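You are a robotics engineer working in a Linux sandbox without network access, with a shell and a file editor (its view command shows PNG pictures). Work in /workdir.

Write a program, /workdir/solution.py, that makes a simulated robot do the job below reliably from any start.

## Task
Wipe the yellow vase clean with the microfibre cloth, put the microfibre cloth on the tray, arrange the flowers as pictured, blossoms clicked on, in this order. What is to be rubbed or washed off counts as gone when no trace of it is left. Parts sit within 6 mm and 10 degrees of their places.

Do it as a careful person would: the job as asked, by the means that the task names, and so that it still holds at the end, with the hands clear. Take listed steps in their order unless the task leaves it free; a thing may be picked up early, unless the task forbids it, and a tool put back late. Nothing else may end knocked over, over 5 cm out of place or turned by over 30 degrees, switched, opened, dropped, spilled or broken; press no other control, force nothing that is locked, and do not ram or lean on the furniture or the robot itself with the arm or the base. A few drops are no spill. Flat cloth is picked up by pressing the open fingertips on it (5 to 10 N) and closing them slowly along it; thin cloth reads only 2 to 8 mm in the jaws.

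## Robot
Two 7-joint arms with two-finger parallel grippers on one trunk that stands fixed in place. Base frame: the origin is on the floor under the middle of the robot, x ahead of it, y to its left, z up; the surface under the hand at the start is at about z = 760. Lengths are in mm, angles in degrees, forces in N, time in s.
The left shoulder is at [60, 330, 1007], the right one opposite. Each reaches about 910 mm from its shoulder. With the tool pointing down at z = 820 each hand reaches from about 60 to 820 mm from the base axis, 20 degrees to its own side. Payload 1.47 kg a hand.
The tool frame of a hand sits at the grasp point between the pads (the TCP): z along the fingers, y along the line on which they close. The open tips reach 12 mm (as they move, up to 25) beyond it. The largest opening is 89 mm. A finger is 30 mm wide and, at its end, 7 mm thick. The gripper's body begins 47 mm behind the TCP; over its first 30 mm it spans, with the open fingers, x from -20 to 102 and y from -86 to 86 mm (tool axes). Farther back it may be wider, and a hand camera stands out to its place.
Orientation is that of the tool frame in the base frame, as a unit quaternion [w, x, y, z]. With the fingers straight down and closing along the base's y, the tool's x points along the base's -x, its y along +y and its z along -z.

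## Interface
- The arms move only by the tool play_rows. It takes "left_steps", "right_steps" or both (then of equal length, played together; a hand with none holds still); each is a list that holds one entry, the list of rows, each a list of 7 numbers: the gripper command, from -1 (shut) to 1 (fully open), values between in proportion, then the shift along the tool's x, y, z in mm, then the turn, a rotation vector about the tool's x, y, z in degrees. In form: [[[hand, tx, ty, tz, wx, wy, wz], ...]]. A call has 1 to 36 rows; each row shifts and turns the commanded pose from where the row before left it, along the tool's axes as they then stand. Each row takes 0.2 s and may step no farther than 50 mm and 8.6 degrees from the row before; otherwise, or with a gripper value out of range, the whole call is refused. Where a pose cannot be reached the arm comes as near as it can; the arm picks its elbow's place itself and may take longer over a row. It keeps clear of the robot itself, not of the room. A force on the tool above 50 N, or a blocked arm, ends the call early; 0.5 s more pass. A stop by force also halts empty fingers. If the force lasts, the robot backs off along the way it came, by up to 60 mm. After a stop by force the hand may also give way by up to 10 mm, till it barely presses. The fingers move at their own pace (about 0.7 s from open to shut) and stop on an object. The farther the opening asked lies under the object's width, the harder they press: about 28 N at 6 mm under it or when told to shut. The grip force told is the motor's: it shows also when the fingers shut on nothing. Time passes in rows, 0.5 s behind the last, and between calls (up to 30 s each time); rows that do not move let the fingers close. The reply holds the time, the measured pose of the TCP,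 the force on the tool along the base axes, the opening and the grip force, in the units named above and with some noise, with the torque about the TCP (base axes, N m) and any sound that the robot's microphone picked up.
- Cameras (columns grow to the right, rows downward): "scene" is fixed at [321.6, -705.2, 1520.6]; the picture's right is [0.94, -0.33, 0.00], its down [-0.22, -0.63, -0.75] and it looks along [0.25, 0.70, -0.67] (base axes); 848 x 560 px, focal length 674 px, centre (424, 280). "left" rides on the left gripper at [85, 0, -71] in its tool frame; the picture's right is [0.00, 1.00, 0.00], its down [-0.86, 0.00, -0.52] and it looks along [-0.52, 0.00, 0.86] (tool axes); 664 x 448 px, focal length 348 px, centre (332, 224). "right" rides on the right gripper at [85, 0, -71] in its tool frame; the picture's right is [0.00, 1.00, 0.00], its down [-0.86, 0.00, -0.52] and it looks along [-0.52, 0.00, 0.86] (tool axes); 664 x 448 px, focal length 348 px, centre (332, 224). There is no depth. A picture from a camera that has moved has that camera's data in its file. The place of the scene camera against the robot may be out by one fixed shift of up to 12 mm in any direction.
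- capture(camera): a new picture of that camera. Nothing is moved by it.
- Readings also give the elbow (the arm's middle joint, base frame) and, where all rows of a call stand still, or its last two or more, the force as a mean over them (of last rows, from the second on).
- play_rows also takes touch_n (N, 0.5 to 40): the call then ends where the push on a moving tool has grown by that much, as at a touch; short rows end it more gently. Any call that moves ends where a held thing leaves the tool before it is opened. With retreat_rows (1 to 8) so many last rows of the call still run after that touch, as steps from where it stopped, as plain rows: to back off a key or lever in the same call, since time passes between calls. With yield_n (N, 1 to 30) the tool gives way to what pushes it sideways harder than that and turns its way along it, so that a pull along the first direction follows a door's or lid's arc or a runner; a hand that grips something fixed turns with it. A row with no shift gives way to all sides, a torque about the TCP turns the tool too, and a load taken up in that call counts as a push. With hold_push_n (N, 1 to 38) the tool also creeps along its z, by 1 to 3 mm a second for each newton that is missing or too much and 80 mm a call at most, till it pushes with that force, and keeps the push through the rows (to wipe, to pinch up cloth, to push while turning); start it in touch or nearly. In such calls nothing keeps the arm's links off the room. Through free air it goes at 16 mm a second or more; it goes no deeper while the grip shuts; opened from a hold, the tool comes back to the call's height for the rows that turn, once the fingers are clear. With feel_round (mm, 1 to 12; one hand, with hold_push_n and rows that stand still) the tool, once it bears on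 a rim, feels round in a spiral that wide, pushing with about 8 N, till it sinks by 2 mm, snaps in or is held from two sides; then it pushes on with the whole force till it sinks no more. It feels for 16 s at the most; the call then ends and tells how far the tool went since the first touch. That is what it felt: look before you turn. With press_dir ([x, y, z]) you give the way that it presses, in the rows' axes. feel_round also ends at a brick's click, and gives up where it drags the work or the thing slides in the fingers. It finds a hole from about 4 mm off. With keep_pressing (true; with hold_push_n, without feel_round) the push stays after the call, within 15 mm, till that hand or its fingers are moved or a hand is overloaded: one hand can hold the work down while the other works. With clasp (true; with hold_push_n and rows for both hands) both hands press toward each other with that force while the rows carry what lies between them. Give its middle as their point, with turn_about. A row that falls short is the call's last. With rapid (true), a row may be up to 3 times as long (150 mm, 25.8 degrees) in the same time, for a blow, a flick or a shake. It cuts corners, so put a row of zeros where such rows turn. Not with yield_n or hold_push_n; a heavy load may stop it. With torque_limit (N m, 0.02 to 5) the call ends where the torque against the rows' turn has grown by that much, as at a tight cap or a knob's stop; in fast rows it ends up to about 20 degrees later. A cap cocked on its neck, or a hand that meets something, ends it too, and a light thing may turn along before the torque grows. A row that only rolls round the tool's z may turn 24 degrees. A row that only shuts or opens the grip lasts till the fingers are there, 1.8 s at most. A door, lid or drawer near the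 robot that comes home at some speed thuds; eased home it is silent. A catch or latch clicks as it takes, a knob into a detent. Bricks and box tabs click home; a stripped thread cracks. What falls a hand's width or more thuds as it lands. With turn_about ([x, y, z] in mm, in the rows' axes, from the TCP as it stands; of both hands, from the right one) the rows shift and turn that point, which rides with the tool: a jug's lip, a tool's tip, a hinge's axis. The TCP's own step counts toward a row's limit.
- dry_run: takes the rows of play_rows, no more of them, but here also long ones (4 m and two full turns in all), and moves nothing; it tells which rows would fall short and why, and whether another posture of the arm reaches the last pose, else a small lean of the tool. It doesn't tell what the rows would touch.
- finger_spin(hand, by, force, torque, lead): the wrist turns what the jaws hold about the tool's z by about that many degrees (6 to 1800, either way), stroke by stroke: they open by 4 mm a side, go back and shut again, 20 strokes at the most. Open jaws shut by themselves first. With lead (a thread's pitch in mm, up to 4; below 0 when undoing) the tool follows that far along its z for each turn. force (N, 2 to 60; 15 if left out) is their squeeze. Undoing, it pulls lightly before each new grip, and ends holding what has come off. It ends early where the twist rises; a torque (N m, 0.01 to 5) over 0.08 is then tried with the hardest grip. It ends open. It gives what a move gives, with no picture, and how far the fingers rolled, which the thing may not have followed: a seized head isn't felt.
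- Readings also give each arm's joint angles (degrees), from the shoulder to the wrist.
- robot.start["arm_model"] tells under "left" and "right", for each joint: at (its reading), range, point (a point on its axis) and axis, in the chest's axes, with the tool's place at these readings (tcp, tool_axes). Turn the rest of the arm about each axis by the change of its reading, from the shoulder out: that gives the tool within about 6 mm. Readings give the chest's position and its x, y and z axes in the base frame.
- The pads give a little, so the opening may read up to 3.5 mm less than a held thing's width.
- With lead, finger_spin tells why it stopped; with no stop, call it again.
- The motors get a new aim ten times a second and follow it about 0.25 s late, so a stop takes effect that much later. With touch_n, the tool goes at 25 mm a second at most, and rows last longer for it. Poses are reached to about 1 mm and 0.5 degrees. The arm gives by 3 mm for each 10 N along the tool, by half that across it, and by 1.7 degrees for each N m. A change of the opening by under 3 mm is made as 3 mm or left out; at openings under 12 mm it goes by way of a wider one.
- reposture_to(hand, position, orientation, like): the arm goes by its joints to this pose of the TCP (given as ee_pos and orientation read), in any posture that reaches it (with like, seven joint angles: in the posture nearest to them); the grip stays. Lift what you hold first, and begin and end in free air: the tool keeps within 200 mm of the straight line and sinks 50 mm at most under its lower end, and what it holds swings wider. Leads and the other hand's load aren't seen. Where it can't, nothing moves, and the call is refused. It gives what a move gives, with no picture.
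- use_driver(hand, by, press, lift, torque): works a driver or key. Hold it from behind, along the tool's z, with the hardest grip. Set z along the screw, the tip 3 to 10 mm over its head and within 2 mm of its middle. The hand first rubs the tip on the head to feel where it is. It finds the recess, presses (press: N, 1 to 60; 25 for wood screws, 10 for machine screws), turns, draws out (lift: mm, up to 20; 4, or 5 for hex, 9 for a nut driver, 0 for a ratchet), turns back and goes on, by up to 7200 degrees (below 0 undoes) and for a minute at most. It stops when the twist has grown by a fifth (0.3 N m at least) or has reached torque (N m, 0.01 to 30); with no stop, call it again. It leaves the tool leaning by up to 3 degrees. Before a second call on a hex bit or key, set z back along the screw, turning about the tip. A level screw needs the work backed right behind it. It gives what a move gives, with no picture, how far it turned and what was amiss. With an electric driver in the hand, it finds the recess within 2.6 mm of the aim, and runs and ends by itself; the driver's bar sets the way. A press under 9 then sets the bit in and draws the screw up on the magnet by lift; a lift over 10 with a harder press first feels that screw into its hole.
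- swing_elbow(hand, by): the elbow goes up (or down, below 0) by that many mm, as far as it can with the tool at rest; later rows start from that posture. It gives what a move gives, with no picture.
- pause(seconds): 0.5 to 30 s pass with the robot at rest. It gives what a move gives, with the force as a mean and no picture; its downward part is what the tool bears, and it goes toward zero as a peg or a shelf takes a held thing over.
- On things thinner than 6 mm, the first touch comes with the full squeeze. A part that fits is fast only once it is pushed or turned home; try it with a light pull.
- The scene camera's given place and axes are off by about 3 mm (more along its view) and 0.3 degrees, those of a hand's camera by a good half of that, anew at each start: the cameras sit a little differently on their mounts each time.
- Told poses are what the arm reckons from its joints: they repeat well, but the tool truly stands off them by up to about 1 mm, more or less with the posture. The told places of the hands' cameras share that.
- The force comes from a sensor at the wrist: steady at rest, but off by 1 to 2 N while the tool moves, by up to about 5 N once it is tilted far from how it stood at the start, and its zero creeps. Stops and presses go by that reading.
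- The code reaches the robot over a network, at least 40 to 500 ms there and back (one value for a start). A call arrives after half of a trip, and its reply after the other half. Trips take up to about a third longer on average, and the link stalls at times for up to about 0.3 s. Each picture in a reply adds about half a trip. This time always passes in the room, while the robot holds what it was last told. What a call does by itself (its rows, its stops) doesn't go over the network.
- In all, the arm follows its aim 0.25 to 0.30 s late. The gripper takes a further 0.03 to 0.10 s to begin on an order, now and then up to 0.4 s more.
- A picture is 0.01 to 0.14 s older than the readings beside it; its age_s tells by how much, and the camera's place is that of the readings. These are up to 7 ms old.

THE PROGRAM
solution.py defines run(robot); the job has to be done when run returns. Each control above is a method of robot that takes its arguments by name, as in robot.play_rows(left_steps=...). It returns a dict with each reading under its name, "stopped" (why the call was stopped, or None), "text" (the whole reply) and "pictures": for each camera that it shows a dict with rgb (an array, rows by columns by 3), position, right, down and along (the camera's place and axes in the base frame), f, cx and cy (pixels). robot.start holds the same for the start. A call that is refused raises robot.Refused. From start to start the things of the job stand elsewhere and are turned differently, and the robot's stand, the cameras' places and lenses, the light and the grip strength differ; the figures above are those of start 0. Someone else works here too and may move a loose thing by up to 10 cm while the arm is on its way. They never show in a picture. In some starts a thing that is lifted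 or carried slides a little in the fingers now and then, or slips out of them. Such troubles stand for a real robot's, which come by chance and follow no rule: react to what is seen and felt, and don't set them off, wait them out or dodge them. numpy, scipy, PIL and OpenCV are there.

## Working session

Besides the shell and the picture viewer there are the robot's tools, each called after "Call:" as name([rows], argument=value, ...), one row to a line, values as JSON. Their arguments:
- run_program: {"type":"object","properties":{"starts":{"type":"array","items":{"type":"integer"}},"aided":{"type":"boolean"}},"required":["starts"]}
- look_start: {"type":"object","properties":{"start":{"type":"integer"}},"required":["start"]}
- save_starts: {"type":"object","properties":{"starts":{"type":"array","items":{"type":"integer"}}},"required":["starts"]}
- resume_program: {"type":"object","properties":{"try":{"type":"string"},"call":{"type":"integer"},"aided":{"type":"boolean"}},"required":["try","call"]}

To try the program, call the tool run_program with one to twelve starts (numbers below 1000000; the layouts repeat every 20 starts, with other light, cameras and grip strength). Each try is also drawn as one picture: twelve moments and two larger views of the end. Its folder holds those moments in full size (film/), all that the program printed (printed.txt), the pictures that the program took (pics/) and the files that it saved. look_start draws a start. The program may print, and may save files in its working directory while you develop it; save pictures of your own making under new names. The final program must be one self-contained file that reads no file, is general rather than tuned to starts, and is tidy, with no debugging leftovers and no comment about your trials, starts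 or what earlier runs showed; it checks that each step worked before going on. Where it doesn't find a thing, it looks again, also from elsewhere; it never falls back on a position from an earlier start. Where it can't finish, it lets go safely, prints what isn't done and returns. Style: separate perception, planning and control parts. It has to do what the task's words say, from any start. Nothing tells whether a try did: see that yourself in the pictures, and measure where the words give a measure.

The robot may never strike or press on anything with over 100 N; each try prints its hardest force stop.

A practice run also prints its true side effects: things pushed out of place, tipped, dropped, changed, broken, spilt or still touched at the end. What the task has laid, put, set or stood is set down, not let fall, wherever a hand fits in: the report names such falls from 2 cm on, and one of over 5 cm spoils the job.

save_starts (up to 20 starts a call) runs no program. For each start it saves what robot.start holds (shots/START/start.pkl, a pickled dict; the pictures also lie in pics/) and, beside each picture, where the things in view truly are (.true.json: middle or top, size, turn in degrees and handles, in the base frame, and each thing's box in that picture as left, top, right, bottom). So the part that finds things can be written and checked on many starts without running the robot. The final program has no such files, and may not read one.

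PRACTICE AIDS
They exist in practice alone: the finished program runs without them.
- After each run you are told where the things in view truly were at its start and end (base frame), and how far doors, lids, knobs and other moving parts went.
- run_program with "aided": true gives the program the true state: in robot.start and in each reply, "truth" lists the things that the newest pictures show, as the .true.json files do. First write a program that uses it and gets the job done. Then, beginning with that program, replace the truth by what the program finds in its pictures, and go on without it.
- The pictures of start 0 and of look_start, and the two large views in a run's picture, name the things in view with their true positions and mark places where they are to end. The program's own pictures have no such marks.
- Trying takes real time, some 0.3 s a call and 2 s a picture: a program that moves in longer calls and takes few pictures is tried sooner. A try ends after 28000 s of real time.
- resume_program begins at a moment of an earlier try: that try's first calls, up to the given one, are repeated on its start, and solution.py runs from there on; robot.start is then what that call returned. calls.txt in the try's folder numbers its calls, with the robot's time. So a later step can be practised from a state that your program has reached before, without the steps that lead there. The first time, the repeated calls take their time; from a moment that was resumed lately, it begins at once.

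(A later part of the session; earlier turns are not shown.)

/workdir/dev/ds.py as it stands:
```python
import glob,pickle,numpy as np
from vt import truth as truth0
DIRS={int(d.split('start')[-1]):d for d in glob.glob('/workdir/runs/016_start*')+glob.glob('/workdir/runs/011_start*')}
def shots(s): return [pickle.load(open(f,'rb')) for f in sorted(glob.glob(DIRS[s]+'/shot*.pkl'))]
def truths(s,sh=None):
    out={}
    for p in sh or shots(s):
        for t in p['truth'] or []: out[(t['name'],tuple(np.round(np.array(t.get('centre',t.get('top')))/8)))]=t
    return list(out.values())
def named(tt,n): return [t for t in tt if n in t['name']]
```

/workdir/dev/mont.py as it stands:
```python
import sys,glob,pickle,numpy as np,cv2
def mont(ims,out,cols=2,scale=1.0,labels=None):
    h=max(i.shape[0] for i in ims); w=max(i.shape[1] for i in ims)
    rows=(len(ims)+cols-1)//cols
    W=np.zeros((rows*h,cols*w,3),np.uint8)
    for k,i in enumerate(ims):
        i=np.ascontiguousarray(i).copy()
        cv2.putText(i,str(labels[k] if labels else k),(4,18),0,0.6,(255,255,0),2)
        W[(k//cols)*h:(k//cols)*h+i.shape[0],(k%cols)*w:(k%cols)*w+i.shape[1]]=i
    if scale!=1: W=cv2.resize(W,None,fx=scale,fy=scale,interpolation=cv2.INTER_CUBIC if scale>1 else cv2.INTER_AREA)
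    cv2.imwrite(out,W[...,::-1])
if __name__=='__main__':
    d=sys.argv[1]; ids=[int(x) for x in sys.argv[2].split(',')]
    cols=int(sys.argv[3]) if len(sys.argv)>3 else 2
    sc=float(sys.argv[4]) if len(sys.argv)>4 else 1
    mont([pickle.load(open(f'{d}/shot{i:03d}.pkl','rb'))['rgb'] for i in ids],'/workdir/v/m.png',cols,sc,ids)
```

```bash
cd /workdir; cat src/h_job.py
```

```text
# =============================================================================
# Control: wiping the vase
# =============================================================================
class Wiper:
    """Wipes the vase with one hand while the other one holds it, and lays the cloth on the tray."""

    MARK, TRACE = 40.0, 5.0  # mm2 of stain that count as a mark, and as a trace of one

    def __init__(self, cell):
        self.cell, self.clean, self.cloth_away = cell, False, False
        self.turned = 0.0   # how far the vase has been turned
        self.wiped = None   # the mark as it lay before that
        self.passes = 0

    def advance(self):
        """Do the next thing that is left of the wiping."""
        for arm in self.cell.arms.values():
            if arm.held:
                return self.lay_cloth(arm)
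        if self.clean:
            back = np.clip(wrap(VASE_FRONT - self.wiped.azimuth), -20, 20) - self.turned if self.wiped else 0.0
            return self.turn_vase(back) if abs(back) > 1 else self.check_cloth()
        mark = self.find_trace() if self.passes else self.inspect()
        self.clean = mark is None
        if mark:
            self.wiped = self.wiped or replace(mark, azimuth=mark.azimuth - self.turned)
            hold, start, wipe = self.cell.planner().wipe(mark)
            turning = wrap(wipe.facing - mark.azimuth)
            return self.turn_vase(turning) if abs(turning) > 1 else self.rub(hold, start, wipe)
        return None

    def watch_vase(self, views, azimuth):
        """Add a view of the vase from about that side, and find the vase in the views."""
        cell, scene = self.cell, self.cell.scene
        arm = cell.face(origin(scene.vase) + 75 * Z, azimuth, 45, 230)
        if arm:
            views.append(cell.look(arm, origin(scene.vase)))
            place, score = find_vase(views, origin(scene.vase))
            if score < FAINT:
                raise Lost("the vase is not where it was seen")
            scene.vase = place

    def inspect(self):
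        """Look at the vase from one side after the other till a whole mark shows; gives that mark."""
        views, mark = [], None
        for offset in (25, -25, 70, -70, 125, -125, 180):
            self.watch_vase(views, (self.wiped.azimuth + self.turned if self.wiped else 180.0) + offset)
            mark, seen = find_mark(views, self.cell.scene.vase, self.MARK)
            if mark and len(views) > 1 and covered(seen, mark):
                break
        return mark

    def find_trace(self):
        """What is left of the mark that was wiped, or None."""
        views, mark = [], replace(self.wiped, azimuth=self.wiped.azimuth + self.turned)
        for offset in (20, -20, 0, 45, -45):
            self.watch_vase(views, mark.azimuth + offset)
            trace, seen = find_mark(views, self.cell.scene.vase, self.TRACE, mark)
            if len(views) > 1 and covered(seen, mark):
                return trace
        raise Trouble("the wiped spot is not seen")

    def hold_vase(self, arm, plan):
        """Take the vase by its rim."""
        cell, scene = self.cell, self.cell.scene
        cell.travel(arm, plan.joints)
        place, score = fit([cell.look(arm, origin(scene.vase))], VASE_LOOK, scene.vase, (2, 2, 0, 0, 0, 0))
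        if score < FAINT:
            raise Lost("the vase is not where it was seen")
        tool, scene.vase = shifted(plan.tool, origin(place) - origin(scene.vase)), place
        arm.go(backed(tool, 25))
        if arm.touch(tool, 5, step=5):
            raise Lost("the hand meets the vase too soon")
        if not VASE_RIM_WIDTHS[0] < arm.grip(0) < VASE_RIM_WIDTHS[1]:
            self.let_go(arm)
            raise Lost("the vase's rim is not in the fingers")

    @staticmethod
    def let_go(arm):
        arm.grip(FULL_OPENING)
        arm.refuge = backed(arm.aim, HOVER)
        arm.go(arm.refuge)

    def turn_vase(self, turning):
        """Turn the vase where it stands."""
        cell = self.cell
        for share in (1, 0.5, 0.25):
            plan = cheapest(cell.planner().rim(side, share * turning) for side in SIDES)
            if plan:
                break
        else:
            raise Trouble("the vase cannot be turned")
        arm = cell.call(plan.side)
        arm.grip(FULL_OPENING)
        self.hold_vase(arm, plan)
        axis, start = pose(origin(cell.scene.vase)), arm.tool
        try:
            arm.go(*(axis @ turn(Z, np.linspace(0, share * turning, 11)[1:]) @ inverse(axis) @ arm.aim))
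        finally:
            self.turned += azimuth_of(carry(pose(axes=arm.tool[:3, :3] @ start[:3, :3].T), X))
            self.let_go(arm)

    def rub(self, hold, start, wipe):
        """Rub over the mark with the cloth, harder at each pass, while the other hand holds the vase."""
        cell, height = self.cell, wipe.mark.height
        hand, keeper = cell.call(start.side), cell.arms[hold.side]
        keeper.grip(FULL_OPENING)
        self.pinch_cloth(hand)
        cell.travel(hand, start.joints)
        self.hold_vase(keeper, hold)
        try:
            wipe.foot = origin(cell.scene.vase)
            hand.go(wipe.ready(), wipe.tool(0, height, 38))
            if not hand.touch(wipe.tool(0, height, 0), 3, step=5):
                raise Trouble("the cloth does not meet the vase")
            offset = dot(origin(hand.tool) - origin(wipe.tool(0, height, 0)), heading(wipe.facing, 15))
            depth, self.passes = min(3 + 2 * self.passes, 9), self.passes + 1
            if not hand.move(*wipe.strokes((-1, 0, 1), offset - depth),
                             *wipe.strokes((0.5, 1.5, -0.5, -1.5, 0), offset - depth - 2),
                             wipe.tool(0, height, offset + 20), hand.refuge):
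                raise Trouble(f"the wiping hand was stopped: {hand.stopped}")
        finally:
            cell.withdraw(hand)
            self.let_go(keeper)

    def pinch_cloth(self, arm):
        cell, scene = self.cell, self.cell.scene
        arm.grip(BY_FOLD.opening)
        for _ in range(5):
            if scene.cloth is None:
                break
            toward = unit((arm.kinematics.points[0] - scene.cloth) * (1, 1, 0))
            points = scene.cloth + np.outer((0, 12, 24), toward) + (scene.ground.height(scene.cloth) - TABLE_Z) * Z
            plan = cell.planner().cloth(arm.side, points)
            if plan is None:
                raise Trouble("the cloth is out of reach")
            cell.travel(arm, plan.joints)
            before, scene.cloth = scene.cloth, find_cloth([cell.look(arm, scene.cloth)])[0]
            if scene.cloth is None or norm(scene.cloth - before) > 12:
                continue
            arm.go(shifted(plan.tool, 22 * Z))
            if arm.touch(shifted(plan.tool, -16 * Z), 4, step=5):
                commands = [*(2 * np.linspace(52, 4, 7) / FULL_OPENING - 1), -1]
                arm.play([[command, 0, 0, 0, 0, 0, 0] for command in commands], hold_push_n=7)
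                arm.command, arm.aim = -1.0, arm.tool
                arm.go(arm.refuge)
                if BY_FOLD.widths[0] < arm.opening < BY_FOLD.widths[1]:
                    arm.held, scene.cloth = Held(Part("cloth", pose(30 * Z)), BY_FOLD), None
                    return
            arm.go(arm.refuge, opening=BY_FOLD.opening)
        raise Lost("the cloth is not picked up")

    def lay_cloth(self, arm):
        cell, scene = self.cell, self.cell.scene
        points = carry(scene.ground.tray, np.array([(-15, 0, 5), (-30, 15, 5), (-50, 30, 5), (-75, 45, 5)], float))
        plan = cell.planner().cloth(arm.side, points)
        if plan is None:
            raise Trouble("the tray is out of reach")
        cell.travel(cell.call(arm.side), plan.joints)
        arm.go(shifted(plan.tool, 22 * Z), step=30)
        arm.touch(shifted(plan.tool, -5 * Z), 3, step=5)
        scene.cloth = origin(arm.release().place) * (1, 1, 0) + TABLE_Z * Z
        arm.go(arm.refuge)

    def check_cloth(self):
        """Make sure that the cloth lies on the tray, and pick it up if it does not."""
        cell, scene = self.cell, self.cell.scene
        arm = cell.face(origin(scene.ground.tray), 170, 65, 330)
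        scene.cloth = find_cloth([cell.look(arm)])[0] if arm else scene.cloth
        if scene.cloth is None:
            raise Lost("the cloth is not seen")
        self.cloth_away = (np.abs(carry(inverse(scene.ground.tray), scene.cloth))[:2]
                           < TRAY_SIZE[:2] / 2 - CLOTH_RADIUS).all()
        if not self.cloth_away:
            plan = cheapest(cell.planner().cloth(side, scene.cloth[None]) for side in SIDES)
            if plan is None:
                raise Trouble("the cloth is out of reach")
            self.pinch_cloth(cell.call(plan.side))


# =============================================================================
# Control: building the posy
# =============================================================================
class Florist:
    """Mounts the holder, the sprigs and the blossoms."""

    def __init__(self, cell):
        self.cell, self.reviewed = cell, False
        self.unheard = set()  # tubes whose blossoms were pressed on without a click

    def advance(self, kind, tube):
        """Do the next thing that brings a part of that kind to its tube."""
        cell = self.cell
        arm = next((arm for arm in cell.arms.values() if arm.held), None)
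        if arm is None:
            return self.pick(kind, tube)
        if arm.held.part.kind == kind and arm.held.grip.use == "pass":
            plans = cell.planner().handover(arm.side, arm.held, tube)
            if plans:
                return self.hand_over(arm, *plans)
        elif arm.held.part.kind == kind and arm.held.grip.use == "mount":
            plan = cell.planner().put(arm.side, arm.held, tube)
            if plan:
                cell.travel(cell.call(arm.side), plan.joints)
                return {"holder": self.seat, "sprig": self.plant}.get(kind, self.click)(arm, plan, tube)
        return self.set_down(arm)

    def pick(self, kind, tube):
        """Take up the handiest part of that kind, unless a closer look calls for another plan."""
        cell, scene = self.cell, self.cell.scene
        parts = [part for part in scene.loose if part.kind == kind]
        first = cell.planner().pick(parts, tube) if parts else None
        if first is None:
            raise Lost(f"no {NAMES[kind]} is seen within reach")
        arm, part = cell.call(first.side), first.part
        arm.grip(first.grip.opening)
        cell.travel(arm, first.joints)
        ahead = carry(inverse(arm.aim), part.middle())[0] - 5
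        views = cell.relocate(views_of(cell.peek(arm, part.middle(), [(ahead, 45), (ahead, -45)])), part)
        plan = cell.planner().pick([part], tube)
        if plan is None or plan.side != arm.side or arm.error(backed(plan.tool, HOVER)) > 80:
            return
        if plan.grip is not first.grip:
            arm.grip(plan.grip.opening)
        cell.travel(arm, plan.joints)
        look = PART_LOOKS[kind]
        if match([cell.look(arm, part.middle())], look, part.place) < 0.4 * match(views[-1:], look, part.place):
            return
        scene.misses.append(plan.tool)
        self.close_in(arm, plan.tool)
        arm.seize(part, plan.grip)
        scene.misses.pop()
        scene.loose.remove(part)
        arm.refuge = shifted(arm.aim, lift_of(part))
        arm.go(arm.refuge, step=20)

    @staticmethod
    def close_in(arm, tool):
        """Bring the open fingers around a part."""
        arm.go(backed(tool, 24))
        if arm.touch(tool, 4, step=5):
            if dot(origin(tool) - origin(arm.tool), axis_of(tool)) > 3:
                raise Trouble(f"the {arm.side} fingers meet something on their way")
            arm.move(backed(arm.aim, 1))

    def hand_over(self, giver, showing, taking):
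        """Pass the sprig to the other hand, which takes it by the bud; if that fails, lay it down."""
        cell, taker, grip = self.cell, giver.partner, giver.held.grip
        cell.park(taker)
        cell.travel(giver, showing.joints)
        taker.grip(BY_BUD.opening)
        cell.travel(taker, taking.joints)
        try:
            views = views_of(cell.peek(taker, carry(giver.load().place, BUD_TOP * Z), 40 * CROSS[:3]))
            place, score = track(views, BUD_LOOK, giver.load().place, np.add(grip.slack, (1, 1, 1, 1, 0, 0)),
                                 grip.heights[0], axis_of(giver.tool, 1))
            if score < SURE_OF_BUD:
                raise Trouble("the bud is not made out in the hand")
            giver.held.part.place = inverse(giver.tool) @ place
            tool = nearest(place @ BY_BUD.holds(np.arange(360.0), taking.lean), taking.tool)
            if norm(turn_between(tool, taking.tool)) > 15:
                return
            self.close_in(taker, tool)
            taker.seize(giver.load(), BY_BUD)
        except Trouble:
            cell.withdraw(taker)
            self.set_down(giver)
            raise
        giver.release()
        taker.refuge, giver.refuge = taker.aim, backed(giver.aim, HOVER)
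        giver.go(giver.refuge)

    def set_down(self, arm):
        """Set what the hand holds on a free spot of the table."""
        cell = self.cell
        if arm.held.part.kind in BLOSSOM_LOOKS:
            part = find_held([(cell.look(arm), arm.tool)], arm.held.part, arm.held.grip)
            arm.held.part = part if part.score > CLEAR else arm.held.part
        plan = cell.planner().rest(arm.side, arm.held)
        if plan is None:
            raise Trouble(f"there is no room to set the {NAMES[arm.held.part.kind]} down")
        cell.travel(cell.call(arm.side), plan.joints)
        arm.go(shifted(plan.tool, 14 * Z))
        arm.touch(shifted(plan.tool, -6 * Z), 2.5, step=3)
        cell.scene.loose.append(arm.release())
        arm.go(backed(arm.aim, 40), arm.refuge)

    def study(self, arm, target, offsets):
        """Measure how the part sits in the waiting hand; gives views of the target with that part blanked out."""
        seen = self.cell.peek(arm, target, offsets)
        part = find_held(seen, arm.held.part, arm.held.grip)
        if part.score < CLEAR:
            self.set_down(arm)
            raise Trouble(f"the {NAMES[part.kind]} is not made out in the hand")
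        arm.held.part = part
        return [view.without(part_pieces([Part(part.kind, tool @ part.place)])) for view, tool in seen]

    def aim_at(self, arm, plan, tube):
        """The tool pose that mounts the part as it now sits, or None if that is far from the planned one."""
        seats = self.cell.scene.seats(arm.held.part.kind, tube)
        if arm.held.part.kind != "holder":
            seats = seats[0] @ turn(Z, np.arange(360.0))
        tool = nearest(seats @ inverse(arm.held.part.place), plan.tool)
        return tool if norm(origin(tool) - origin(plan.tool)) < 20 and norm(turn_between(tool, plan.tool)) < 10 else None

    def seat(self, arm, plan, tube):
        """Set the holder into the vase."""
        cell, scene = self.cell, self.cell.scene
        views = self.study(arm, origin(scene.vase) + 100 * Z, 55 * CROSS)
        place, score = max(fit(views, VASE_LOOK, scene.vase, (3, 3, 0, 0, 0, 0)), find_vase(views, origin(scene.vase)),
                           key=lambda found: found[1])
        if score < FAINT:
            self.set_down(arm)
            raise Lost("the vase is not where it was seen")
        scene.vase = place
        tool = self.aim_at(arm, plan, tube)
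        if tool is None:
            return
        arm.go(shifted(tool, 32 * Z))
        arm.touch(shifted(tool, -6 * Z), 4)
        if dot(origin(arm.tool) - origin(tool), Z) > 5:
            raise Trouble("the holder catches on the vase's rim")
        holder = arm.release()
        arm.refuge = backed(arm.aim, HOVER)
        arm.go(arm.refuge)
        holder = refit_part(views_of(cell.peek(arm, holder.middle(), 40 * CROSS[::2])), holder)
        if holder.score < CLEAR:
            raise Lost("the holder is not seen in the vase")
        if abs(origin(holder.place)[2] - TABLE_Z - HOLDER_SEAT) > 5 or angle_between(axis_of(holder.place), Z) > 7:
            scene.loose.append(holder)
            raise Trouble("the holder does not sit straight")
        scene.put_holder(holder.place)

    @staticmethod
    def feel_in(arm, tool, out, depth, offsets, force):
        """Bring a peg and its hole together along the direction out, trying the sideways offsets in turn.

        At the tool pose they are home, so deep inside each other. A stop at the hole's rim calls for
        the next offset; any other stop, or none, means that the aim is far off.
        """
        across = frame(np.zeros(3), out, axis_of(tool, 0))[:3, :2]
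        for offset in offsets @ across.T:
            start, goal = shifted(tool, offset + (depth + 5) * out), shifted(tool, offset - 7 * out)
            arm.go(start)
            met = arm.touch(goal, force, step=force)
            short = dot(origin(arm.tool) - origin(tool), out)
            if met and short < min(depth / 2, 5):
                return
            arm.move(start, step=20)
            if not met or short < depth - 6:
                break
        raise Trouble(f"the {NAMES[arm.held.part.kind]} does not find its seat")

    def plant(self, arm, plan, tube):
        """Stick the sprig's stem into its tube."""
        cell, scene = self.cell, self.cell.scene
        if not cell.follow_posy(self.study(arm, origin(scene.holder), 55 * CROSS)):
            self.set_down(arm)
            raise Lost("the holder is not where it was seen")
        tool, seat = self.aim_at(arm, plan, tube), scene.seats("sprig", tube)[0]
        if tool is None:
            return
        self.feel_in(arm, tool, axis_of(seat), SPRIG_SINKS, 2.5 * PROBES[:5], 3.0)
        arm.release()
        scene.sprigs[tube] = inverse(scene.holder) @ seat
        arm.refuge = backed(arm.aim, 40)
        arm.go(arm.refuge)
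        self.review([tube], arm)

    def click(self, arm, plan, tube):
        """Press the blossom onto the peg of its sprig."""
        cell, scene = self.cell, self.cell.scene
        views = self.study(arm, carry(scene.sprig(tube).place, BUD_TOP * Z), 35 * CROSS)
        if not (self.follow(views, tube) or cell.follow_posy(views) and self.follow(views, tube)):
            self.set_down(arm)
            self.review([tube])
            raise Trouble("the bud is not seen from the hand")
        tool, sprig = self.aim_at(arm, plan, tube), scene.sprig(tube).place
        if tool is None:
            return
        arm.heard = ""
        self.feel_in(arm, tool, axis_of(sprig), PEG_SINKS, 1.6 * PROBES, 2.0)
        clicked = self.press_home(arm, tube, (15, 18))
        roll = azimuth_of(axis_of(inverse(sprig) @ arm.release().place, 0))
        scene.blossoms[tube] = pose(BUD_TOP * Z) @ turn(Z, roll)
        arm.refuge = backed(arm.aim, 40)
        arm.go(arm.refuge)
        self.review([tube], arm)
        if not clicked:
            self.nudge(tube)

    def press_home(self, arm, tube, forces):
        """Press on the blossom with one force after the other; tells whether it has clicked."""
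        scene = self.cell.scene
        # Aimed at the vase's belly, the push tips neither the holder nor the vase.
        push = origin(scene.vase) + 55 * Z - carry(scene.sprig(tube).place, BUD_TOP * Z)
        for force in forces:
            if "snap" not in arm.heard:
                arm.press(force, push)
        return "snap" in arm.heard

    def nudge(self, tube):
        """Press a blossom that has not clicked with the shut fingertips, which cannot slide on it."""
        cell = self.cell
        self.unheard.add(tube)
        plan = cheapest(cell.planner().nudge(side, tube) for side in SIDES)
        if plan:
            arm = cell.call(plan.side)
            cell.travel(arm, plan.joints)
            arm.grip(0)
            arm.heard = ""
            arm.go(backed(plan.tool, 4))
            if arm.touch(backed(plan.tool, -14), 2, step=2) and self.press_home(arm, tube, (20, 26)):
                self.unheard.remove(tube)
            arm.go(arm.refuge)
            self.review([tube], arm)

    def follow(self, views, tube):
        """Whether the views show the blossom of that tube in its place, or else its bud; notes where the bud is."""
        scene = self.cell.scene
        if tube in scene.blossoms:
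            known = scene.blossom(tube)
            found = refit_part(views, known, 1.3)
            return found.score > CLEAR and norm(found.middle() - known.middle()) < 12
        place = find_planted(views, scene.sprig(tube), scene.seats("sprig", tube)[0])
        if place is not None:
            scene.sprigs[tube] = inverse(scene.holder) @ place
        return place is not None

    def review(self, tubes, arm=None):
        """Make sure of what was last mounted in the tubes: from the waiting hand, if any, and then from elsewhere."""
        cell, scene = self.cell, self.cell.scene
        for azimuth in (180, 120, 240):
            target = np.mean([carry(scene.sprig(tube).place, BUD_TOP * Z) for tube in tubes], axis=0)
            arm = arm or cell.face(target, azimuth, 70, 200)
            if arm:
                views = views_of(cell.peek(arm, target, 35 * CROSS[:3]))
                tubes = [tube for tube in tubes if not self.follow(views, tube)]
                if tubes and cell.follow_posy(views):
                    tubes = [tube for tube in tubes if not self.follow(views, tube)]
            if not tubes:
                return
            arm = None
        for tube in tubes:
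            del (scene.blossoms if tube in scene.blossoms else scene.sprigs)[tube]
        raise Lost("a flower is not seen in its place")


# =============================================================================
# Control: the job
# =============================================================================
class Job:
    """Takes the steps in their order, and recovers from troubles as long as there is hope."""

    def __init__(self, robot):
        self.cell = Cell(robot)
        self.wiper, self.florist = Wiper(self.cell), Florist(self.cell)
        self.lost, self.checked = True, False

    def next_step(self):
        """The name of the first step that is not done and the call that takes it further, or None."""
        if not self.wiper.cloth_away:
            return "wiping", self.wiper.advance
        for step in self.cell.scene.steps_left():
            return step, lambda: self.mount(*step)
        return None if self.checked else ("check", self.check)

    def mount(self, kind, tube):
        scene = self.cell.scene
        idle = not any(arm.held for arm in self.cell.arms.values())
        if idle and self.cell.fresh != kind and not any(part.kind == kind and part.score > SURE for part in scene.loose):
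            self.cell.survey()  # what lay over the part may be gone by now
        self.florist.advance(kind, tube)

    def check(self):
        """Look whether all still holds."""
        self.florist.review(list(self.cell.scene.blossoms))
        self.wiper.check_cloth()
        self.checked = self.wiper.cloth_away

    def work(self):
        calls, troubles = collections.Counter(), collections.Counter()
        while self.next_step():
            name, advance = self.next_step()
            calls[name] += 1
            if calls[name] > 30 or troubles[name] > 7:
                return
            try:
                for arm in self.cell.arms.values():
                    self.cell.withdraw(arm)
                if self.lost:
                    self.cell.survey()
                    self.lost = False
                advance()
            except Trouble as trouble:
                print(f"Trouble: {trouble}.")
                self.lost |= isinstance(trouble, Lost)
                troubles[name] += 1

    def finish(self):
        """Put down whatever a hand still holds and take the hands away."""
        for arm in self.cell.arms.values():
            for _ in range(3):
                try:
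                    self.cell.withdraw(arm)
                    if arm.held:
                        (self.wiper.lay_cloth if arm.held.grip is BY_FOLD else self.florist.set_down)(arm)
                    self.cell.park(arm)
                    break
                except Trouble as trouble:
                    print(f"Trouble: {trouble}.")

    def report(self):
        scene = self.cell.scene
        left = ["wiping the vase"] * (not self.wiper.clean) + ["the cloth on the tray"] * (not self.wiper.cloth_away)
        left += [f"mounting a {NAMES[kind]}" for kind, _ in scene.steps_left()] if scene else ["the posy"]
        left += [f"the click of a {NAMES[blossom_colour(tube)]}" for tube in self.florist.unheard]
        print("Not done: " + "; ".join(left) + "." if left else "Done.")


def run(robot):
    job = Job(robot)
    job.work()
    job.finish()
    job.report()
```

```bash
cd /workdir/dev; cat lg.sh cfg.py t1.py fv.py; ls ../runs | tail -8
```

```text
#!/bin/bash
# lg.sh RUN START : the log without raw calls
grep -v -E '^ *[0-9.]+ +[0-9]+ +#' /workdir/runs/$1_start$2/log.txt | sed -E 's/^ *([0-9]+)\.[0-9] +[0-9]+ /\1 /; s/ +/ /g' | cut -c1-${W:-190}
MAX_TROUBLE=4
NO_WIPE=lambda s:100<=s<1000
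NO_FLOWERS=lambda s:s<100
import os,sys,traceback
START=int(os.getcwd().split('start')[-1]); FITS=[]; SPY=[None]; NTROUBLE=[0]
np.set_printoptions(suppress=True,precision=1)
_vi,_vw=View.__init__,View.within
def _init(s,p,pieces): _vi(s,p,pieces); s.shot=NSHOT[0]-1; s.base=pose()
def _within(s,place): v=_vw(s,place); v.base=place; return v
_vs=View.shared_with
def _shared(s,views): v=_vs(s,views); v.extra=[w.shot for w in views]; return v
View.__init__,View.within,View.shared_with=_init,_within,_shared
def lookname(look):
    if look is STEM_LOOK: return 'STEM_LOOK'
    for n,d in (('P',PART_LOOKS),('H',HELD_LOOKS)):
        for k,v in d.items():
            if v is look: return n+k
    return next((k for k,v in globals().items() if v is look and k.endswith('_LOOK')),'?')
def vs_truth(kind,place):
    n={'white':'white b','vase':'yellow'}.get(kind,kind); T=things(SPY[0],n)
    c=carry(place,PART_MIDDLES.get(kind,72)*Z)
    if not T: return 'no truth'
    t=min(T,key=lambda t:norm(c-t['centre'])); return 'err %s tilt %.0f/%s'%(c-t['centre'],angle_between(axis_of(place),Z),t.get('tilt'))
def record(who,views,look,place,out,a,k):
    n=lookname(look); kind={'BUD_LOOK':'sprig','STEM_LOOK':'sprig','VASE_LOOK':'vase'}.get(n,n[1:])
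    FITS.append(dict(who=who,look=n,shots=[(v.shot,v.base) for v in views],extra=getattr(views[0],'extra',[]),before=place,after=out[0],score=out[1],args=a,kw=k)); pickle.dump(FITS,open('fits.pkl','wb'))
    top={'sprig':111,'holder':50}.get(kind,22)
    log('  fit%d'%(len(FITS)-1),who,n,'%d@%d'%(len(views)+len(FITS[-1]['extra']),views[-1].shot),'%.2f'%out[1],'d',origin(out[0])-origin(place),carry(out[0],top*Z)-carry(place,top*Z),vs_truth(kind,views[-1].base@out[0]))
_fit,_track=fit,track
def fit(views,look,place,*a,**k):
    out=_fit(views,look,place,*a,**k); who=sys._getframe(1).f_code.co_name
    if who=='refit_part': who=sys._getframe(2).f_code.co_name
    if who in('near','seat','hold_vase','follow') and views: record(who,views,look,place,out,a,k)
    return out
def track(views,look,place,*a,**k):
    out=_track(views,look,place,*a,**k); record(sys._getframe(1).f_code.co_name,views,look,place,out,a,k); return out
def spy_on(cls,name,before=None,after=None):
    f=cls.__dict__[name]; static=isinstance(f,staticmethod); f=f.__func__ if static else f
    def g(*a,**k):
        if before: log(name.upper(),*before(*a,**k))
        r=f(*a,**k)
        if after: log(' ',name,'->',*after(r,*a,**k))
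        return r
    setattr(cls,name,staticmethod(g) if static else g)
def show(p): return '%s %.2f %s %s'%(p.kind,p.score,p.middle().round(),vs_truth(p.kind,p.place))
def show_plan(p): return (p.side[0],p.grip.name+str(p.grip.opening) if p.grip else '','c%.1f'%p.cost,origin(p.tool).round().astype(int).tolist(),'t%.0f'%angle_between(axis_of(p.tool),-Z),'a%.0f'%angle_between(axis_of(p.tool),-axis_of(p.part.place)) if p.part else '') if p else ('none',)
spy_on(Cell,'survey',lambda s:(),lambda r,s:['%s %.2f'%(p.kind[:2],p.score) for p in s.scene.loose])
def _rel(r,s,views,part):
    FITS.append(dict(who='relocate',look='P'+part.kind,shots=[(v.shot,v.base) for v in views],before=part.place,after=part.place,score=part.score)); pickle.dump(FITS,open('fits.pkl','wb'))
    return 'fit%d'%(len(FITS)-1),show(part)
spy_on(Cell,'relocate',None,_rel)
spy_on(Planner,'pick',None,lambda r,*a:show_plan(r))
spy_on(Florist,'pick',lambda s,*a:a); spy_on(Florist,'hand_over',lambda s,g,a,b:show_plan(a)+show_plan(b)); spy_on(Florist,'set_down',lambda s,a:(a.side,))
for n in('seat','plant','click'): spy_on(Florist,n,lambda s,arm,plan,tube:(tube,)+show_plan(plan))
spy_on(Arm,'seize',None,lambda r,s,p,g:(s.side,g.name,s.opening))
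spy_on(Arm,'touch',None,lambda r,s,goal,force,**k:(r,norm(origin(goal)-origin(s.tool)),s.heard))
spy_on(Arm,'press',None,lambda r,s,force,*a,**k:(force,origin(s.tool),s.heard))
spy_on(Florist,'nudge',lambda s,t:(t,)); spy_on(Job,'check',lambda s:())
for n in('inspect','find_trace'): spy_on(Wiper,n,lambda s:(),lambda r,s:(r,))
spy_on(Wiper,'turn_vase',lambda s,t:(t,),lambda r,s,t:(s.turned,))
for n in('rub','pinch_cloth','lay_cloth','check_cloth'): spy_on(Wiper,n,lambda s,*a:())
class Enough(BaseException): pass
def print(*a):
    log('PRINT',*a)
    if str(a[0]).startswith('Trouble'):
        NTROUBLE[0]+=1
        if NTROUBLE[0]>=MAX_TROUBLE: raise Enough
_run=run
def run(robot):
    SPY[0]=robot=Spy(robot)
    try:
        if NO_WIPE(START):
            def skip(s): s.cloth_away=s.clean=True
            Wiper.advance=Wiper.check_cloth=skip
        if NO_FLOWERS(START): Scene.steps_left_=Scene.steps_left; Florist.advance=lambda *a:(_ for _ in ()).throw(Enough())
        _run(robot)
    except Enough: log('ENOUGH')
    except Exception: log(traceback.format_exc())
    log('END')
"""fv.py RUN START fitids [half] [zoom] : overlay fits"""
from pv import *
def rundir(r,s): return f'/workdir/runs/{r}_start{s}'
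def shot(r,s,i): return pickle.load(open(f'{rundir(r,s)}/shot{i:03d}.pkl','rb'))
def fits(r,s): return pickle.load(open(rundir(r,s)+'/fits.pkl','rb'))
def look_of(n): return G[n] if n.endswith('_LOOK') else (PART_LOOKS if n[0]=='P' else HELD_LOOKS)[n[1:]]
def views_for(r,s,f):
    V=[view_of(shot(r,s,i)).within(b) for i,b in f['shots']]
    if f.get('extra'):
        v=V[0].shared_with([view_of(shot(r,s,i)) for i in f['extra']]); v.sample('green',pose()[None],np.zeros((1,3)))
        v.rgb=np.repeat((v.maps['green']*255).astype(np.uint8)[...,None],3,2)//2+v.rgb//2; return [v]
    return V
def mid_of(f,T): return carry(T,{'BUD_LOOK':108,'VASE_LOOK':80,'Rsprig':45,'STEM_LOOK':45,'Psprig':59,'Pholder':30}.get(f['look'],12)*Z)
if __name__=='__main__':
    r,s=sys.argv[1:3]; F=fits(r,s); h=int(sys.argv[4]) if len(sys.argv)>4 else 80; k=float(sys.argv[5]) if len(sys.argv)>5 else 3; ims=[]
    for spec in sys.argv[3].split(','):
        f=F[int(spec.rstrip('lr'))]; V=views_for(r,s,f)
        for v in (V[-1:] if 'l' in spec else V):
            ims.append(draw(v,[] if 'r' in spec else [(look_of(f['look']),f['after'])],k,(mid_of(f,f['after']),h)))
    mont(ims,'/workdir/v/m.png',max(1,int(1500//(2*h*k))),1.0)
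017_start107
017_start111
018_start120
018_start122
018_start125
018_start131
018_start46
018_start57
```

```bash
cd /workdir/dev; python fv.py 018 120 5,11 60 3
```

```text
(no output)
```

View /workdir/v/m.png

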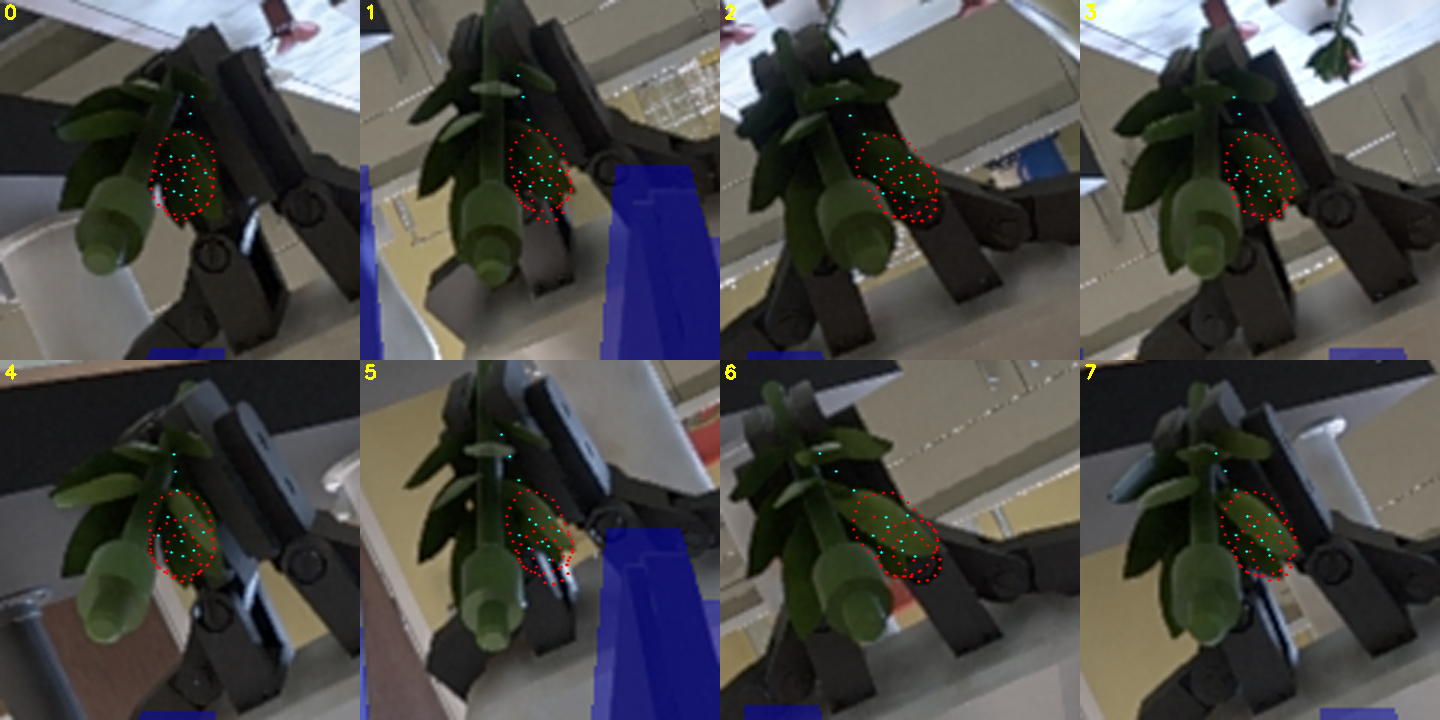

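```bash
cd /workdir/dev; W=170 ./lg.sh 018 120 | head -70
```

```text
0 SURVEY
32 survey -> ho 0.55 sp 0.56 sp 0.57 sp 0.53 sp 0.49 sp 0.41 wh 0.58 wh 0.21 pi 0.48 pi 0.52 pi 0.46 pi 0.51
32 PICK holder None
32 pick -> r tube36 c0.6 [459, -204, 842] t0 a0
59 relocate -> fit0 holder 0.72 [ 459. -204. 802.] err [0.8 2. 1.6] tilt 1/0
59 pick -> r tube36 c0.3 [458, -205, 840] t1 a0
65 touch -> False 0.66 
66 seize -> right tube 13.2
70 SEAT None r c0.3 [542, 89, 948] t0 
81 fit1 find_held Pholder 5@16 0.61 d [-0.9, -0.7, 0.3] [-0.2, -0.6, 0.3] err [0.3 1.8 0.7] tilt 1/2
81 fit2 seat VASE_LOOK 5@16 0.35 d [0.7, 6.8, 0.0] [0.7, 6.8, 0.0] err [-0.7 5.3 0. ] tilt 0/0
86 touch -> True 7.47 
94 fit3 seat Pholder 3@19 0.75 d [-0.1, -0.5, -0.4] [-0.3, -1.9, -0.4] err [-0.1 1.7 1.1] tilt 2/0
94 PICK sprig 0
94 pick -> r stem22 c2.4 [662, -290, 786] t0 a76
103 relocate -> fit4 sprig 0.63 [ 673. -261. 772.] err [-1.2 2. 0.2] tilt 81/81
103 pick -> r stem22 c2.2 [660, -291, 787] t0 a81
110 touch -> False 0.11 
111 seize -> right stem 4.8
112 HAND_OVER r c0.2 [420, 244, 862] t21 l c0.5 [420, 339, 894] t60 
129 fit5 hand_over BUD_LOOK 4@27 0.55 d [-1.5, -16.7, -7.6] [8.5, -18.4, -5.5] err [ 3. -16.1 -5.2] tilt 59/61
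133 touch -> True 20.87 
134 SET_DOWN right
141 touch -> True 5.42 
144 PRINT Trouble: the left fingers meet something on their way.
144 PICK sprig 0
144 pick -> l bud30 c2.4 [391, 269, 792] t60 a20
161 relocate -> fit6 sprig 0.51 [382. 219. 772.] err [-3.9 -1.2 0.5] tilt 80/81
161 pick -> l bud30 c1.7 [378, 285, 791] t61 a20
167 touch -> False 0.44 
168 seize -> left bud 11.6
173 PLANT 0 l c0.3 [537, 92, 1036] t20 
183 fit7 find_held STEM_LOOK 5@36 0.57 d [0.5, -1.1, 0.0] [0.3, -0.6, 0.1] err [0.5 1.5 0.3] tilt 0/2
183 fit8 near Pholder 5@36 0.74 d [-0.1, -0.9, -0.6] [-0.1, -0.9, -0.6] err [-0.1 1.5 0.5] tilt 0/0
189 touch -> True 6.12 
198 fit9 find_planted BUD_LOOK 4@40 0.73 d [-0.0, -0.4, -0.4] [0.1, 2.5, -0.4] err [-0.1 1.7 0.1] tilt 2/2
198 PICK sprig 1
198 pick -> r stem22 c2.4 [535, -304, 786] t0 a81
214 relocate -> fit10 sprig 0.67 [ 563. -292. 772.] err [0.7 1.9 1.5] tilt 81/81
214 pick -> r stem22 c2.2 [533, -305, 787] t0 a81
220 touch -> False 0.45 
222 seize -> right stem 4.8
223 HAND_OVER r c0.2 [472, 249, 862] t21 l c0.6 [519, 331, 894] t60 
240 fit11 hand_over BUD_LOOK 4@48 0.61 d [-10.1, -6.2, -10.8] [1.7, -19.5, -4.2] err [ -2.5 -12.1 -5.4] tilt 56/60
244 touch -> True 16.62 
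246 SET_DOWN right
254 touch -> True 3.81 
257 PRINT Trouble: the left fingers meet something on their way.
257 PICK sprig 1
257 pick -> l bud30 c2.3 [425, 260, 790] t60 a20
277 relocate -> fit12 sprig 0.52 [391. 217. 772.] err [-2.4 -0.2 1.5] tilt 80/81
277 pick -> l bud30 c1.6 [416, 278, 791] t61 a20
283 touch -> False 0.77 
284 seize -> left bud 11.6
289 PLANT 1 l c0.4 [584, 129, 1010] t12 
295 fit13 find_held STEM_LOOK 3@55 0.64 d [-0.2, -0.3, -0.1] [-0.2, 1.3, -0.1] err [-1.7 0.3 1.1] tilt 19/21
295 fit14 near Pholder 3@55 0.53 d [-2.1, -0.0, -0.2] [-2.1, -0.0, -0.2] err [-2.2 1.5 0.3] tilt 0/0
300 touch -> True 6.41 
311 fit15 find_planted BUD_LOOK 4@59 0.79 d [-0.6, -0.2, -0.1] [3.3, 0.9, -1.5] err [-1.7 0.9 0.4] tilt 22/23
311 PICK sprig 2
311 pick -> r stem22 c2.7 [589, -206, 798] t0 a72
329 relocate -> fit16 sprig 0.60 [ 614. -180. 786.] err [1.4 1.4 1.1] tilt 79/79
329 pick -> r stem22 c2.7 [587, -209, 799] t0 a79
335 touch -> False 0.3 
337 seize -> right stem 4.8
338 HAND_OVER r c0.1 [420, 238, 860] t19 l c0.5 [420, 339, 894] t60 
354 fit17 hand_over BUD_LOOK 4@67 0.48 d [1.0, 2.2, 3.5] [7.1, 9.4, -12.0] err [ 5.6 7.5 -3. ] tilt 69/61
354 SET_DOWN right
362 touch -> True 6.57 
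365 PRINT Trouble: the bud is not made out in the hand.
```

```bash
cd /workdir/dev; cat pv.py | head -60; cat dbg.py; grep -h "hand_over BUD\|hand_over Rsprig" ../runs/018_*/log.txt | cut -c1-170
```

```text
import sys,time,glob,pickle
G={}
exec(''.join(open(f).read() for f in sorted(glob.glob('/workdir/src/[a-h]_*.py'))),G); globals().update({k:v for k,v in G.items() if not k.startswith('__')})
from ds import *
from mont import mont
def view_of(p,start=None):
    if p['cam']=='scene': return View(p,[])
    cam=pose(p['position'],np.array([p['right'],p['down'],p['along']]).T); tool=cam@inverse(CAMERA_IN_TOOL)
    w=(p.get('read') or {}).get(p['cam']+'_grip_width',88.8)
    v=View(p,[carry(tool,q) for q in finger_pieces(w)]); v.rgb=p['rgb']; v.tool=tool; return v
def views_of(s): return [view_of(p) for p in shots(s) if p['cam']!='scene']
def draw(v,items,k=1.0,box=None):
    im=v.rgb.copy(); im[v.hidden>0]=im[v.hidden>0]//2+np.uint8((0,0,80))
    o=np.zeros(2)
    if box is not None:
        c=v.project(np.asarray(box[0],float))[0].round().astype(int); h=box[1]; c=np.clip(c,-300,900)
        im=cv2.copyMakeBorder(im,700,700,700,700,0)[c[1]+700-h:c[1]+700+h,c[0]+700-h:c[0]+700+h]; o=c-h
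        im=(255*(im/255.)**(1/1.25)).astype(np.uint8)
    im=cv2.resize(im,None,fx=k,fy=k,interpolation=cv2.INTER_CUBIC)
    for look,place,*c in items:
        if place is None: continue
        pts=[np.vstack([sum(v.outline(place,l.pieces,l.covers,1.0))/2 for l in (look,*look.details)])]+[q.inner for q in look.cues]
        for j,P in enumerate(pts):
            uv,d=v.project(carry(place,P))
            for u in ((uv+0.5-o)*k-0.5)[(d>20)&(np.abs(uv).max(1)<3000)]: cv2.circle(im,tuple((u*16).round().astype(int).tolist()),12,c[0] if c else ((255,0,0) if j==0 else (0,255,255)),-1,cv2.LINE_AA,4)
    return im
def yaw(T): return float(azimuth_of(axis_of(T,0)))
import pickle,time,builtins
LOGF=open('log.txt','a'); T0=time.time(); NOW=[0.0]; NSHOT=[0]
def log(*a):
    builtins.print('%6.1f %5.0f'%(NOW[0],time.time()-T0),*[np.round(x.astype(float),1).tolist() if isinstance(x,np.ndarray) else (round(float(x),2) if isinstance(x,(float,np.floating)) else x) for x in a],file=LOGF,flush=True)
class Spy:
    def __init__(s,r): s.r=r; s.start=r.start; s.Refused=r.Refused; s.n=0; s.truth=r.start.get('truth'); s.last={}
    def __getattr__(s,name):
        def call(**kw):
            try: rep=getattr(s.r,name)(**kw)
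            except s.Refused as e:
                log('   #REFUSED',name,str(e)); raise
            s.n+=1; NOW[0]=rep.get('time_s',NOW[0])
            if rep.get('truth'): s.truth=rep['truth']
            if name=='capture':
                p=dict(rep['pictures'][kw['camera']]); p['truth']=rep.get('truth'); p['cam']=kw['camera']; p['read']=dict(s.last)
                pickle.dump(p,open('shot%03d.pkl'%NSHOT[0],'wb')); log('   #%d shot'%s.n,NSHOT[0],kw['camera']); NSHOT[0]+=1
            else:
                s.last.update({k:v for k,v in rep.items() if k.startswith(('left','right'))})
                side=kw.get('hand') or ('left' if 'left_steps' in kw else 'right')
                g=lambda k:rep.get(side+'_'+k)
                log('   #%d'%s.n,name[:4],side[0],g('ee_pos'),'F',g('wrist_force'),'w',g('grip_width'),'q',[round(x) for x in g('joint angles')],{k:v for k,v in kw.items() if k in('touch_n','hold_push_n')} or '',rep.get('heard') or '',(rep.get('stopped') or '')[:90])
            return rep
        return call
def things(robot,name): return [t for t in (robot.truth or []) if name in t['name']]
 129.7   300   fit5 hand_over BUD_LOOK 4@27 0.55 d [-1.5, -16.7, -7.6] [8.5, -18.4, -5.5] err [  3.  -16.1  -5.2] tilt 59/61
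 240.2   508   fit11 hand_over BUD_LOOK 4@48 0.61 d [-10.1, -6.2, -10.8] [1.7, -19.5, -4.2] err [ -2.5 -12.1  -5.4] tilt 56/60
 354.2   740   fit17 hand_over BUD_LOOK 4@67 0.48 d [1.0, 2.2, 3.5] [7.1, 9.4, -12.0] err [ 5.6  7.5 -3. ] tilt 69/61
 525.0  1059   fit27 hand_over BUD_LOOK 4@101 0.50 d [-4.0, 6.7, -0.7] [-4.7, 0.4, -10.9] err [-6.3  6.3 -6.3] tilt 66/61
 141.4   314   fit5 hand_over BUD_LOOK 4@27 0.61 d [-0.1, -7.9, -11.6] [11.2, -13.3, -4.1] err [  5.8 -14.8  -8.9] tilt 56/60
 196.6   419   fit7 hand_over BUD_LOOK 4@35 0.58 d [0.3, 3.9, -2.6] [-1.0, 4.6, -1.4] err [ 0.2  3.1 -1.2] tilt 59/59
 269.5   583   fit12 hand_over BUD_LOOK 4@48 0.59 d [0.9, -0.0, 2.9] [-0.1, -1.7, 4.2] err [ 1.9 -2.   0.1] tilt 34/35
 384.2   838   fit20 hand_over BUD_LOOK 4@73 0.58 d [-8.0, -6.7, -7.1] [2.5, -17.3, -2.6] err [ -4.1 -12.9  -8.9] tilt 57/62
 516.8  1091   fit29 hand_over BUD_LOOK 4@102 0.60 d [2.5, -0.4, 2.9] [1.0, -1.4, 2.6] err [ 0.2  3.1 -0.1] tilt 60/61
 250.0   531   fit14 hand_over BUD_LOOK 4@56 0.54 d [-0.5, -1.5, -3.9] [5.8, -10.3, 11.6] err [ 0.6 -6.1  4.3] tilt 50/60
 364.5   795   fit17 hand_over BUD_LOOK 4@75 0.51 d [0.2, -1.5, 0.4] [5.4, 2.8, -4.3] err [ 4.4 -2.8 -3.9] tilt 39/34
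 130.1   319   fit6 hand_over BUD_LOOK 4@29 0.65 d [1.3, -0.6, -0.1] [1.7, -2.8, 3.4] err [ 0.3 -1.7  1.3] tilt 58/60
 197.9   463   fit11 hand_over BUD_LOOK 4@46 0.55 d [-1.3, -0.9, -0.5] [1.8, -1.2, -0.2] err [ 1.6  1.6 -3.2] tilt 60/61
 270.1   642   fit16 hand_over BUD_LOOK 4@63 0.61 d [0.9, -1.1, 0.5] [2.1, -1.9, 2.7] err [ 0.6 -1.6  2.4] tilt 59/59
 332.8   807   fit21 hand_over BUD_LOOK 4@80 0.63 d [-0.4, 3.6, -2.8] [-0.0, 3.9, -2.2] err [ 1.2  1.5 -0.8] tilt 60/61
 447.9  1051   fit30 hand_over BUD_LOOK 4@104 0.46 d [-0.3, 1.9, 1.8] [3.7, -0.1, -5.4] err [-1.2  2.1 -3.6] tilt 64/61
```

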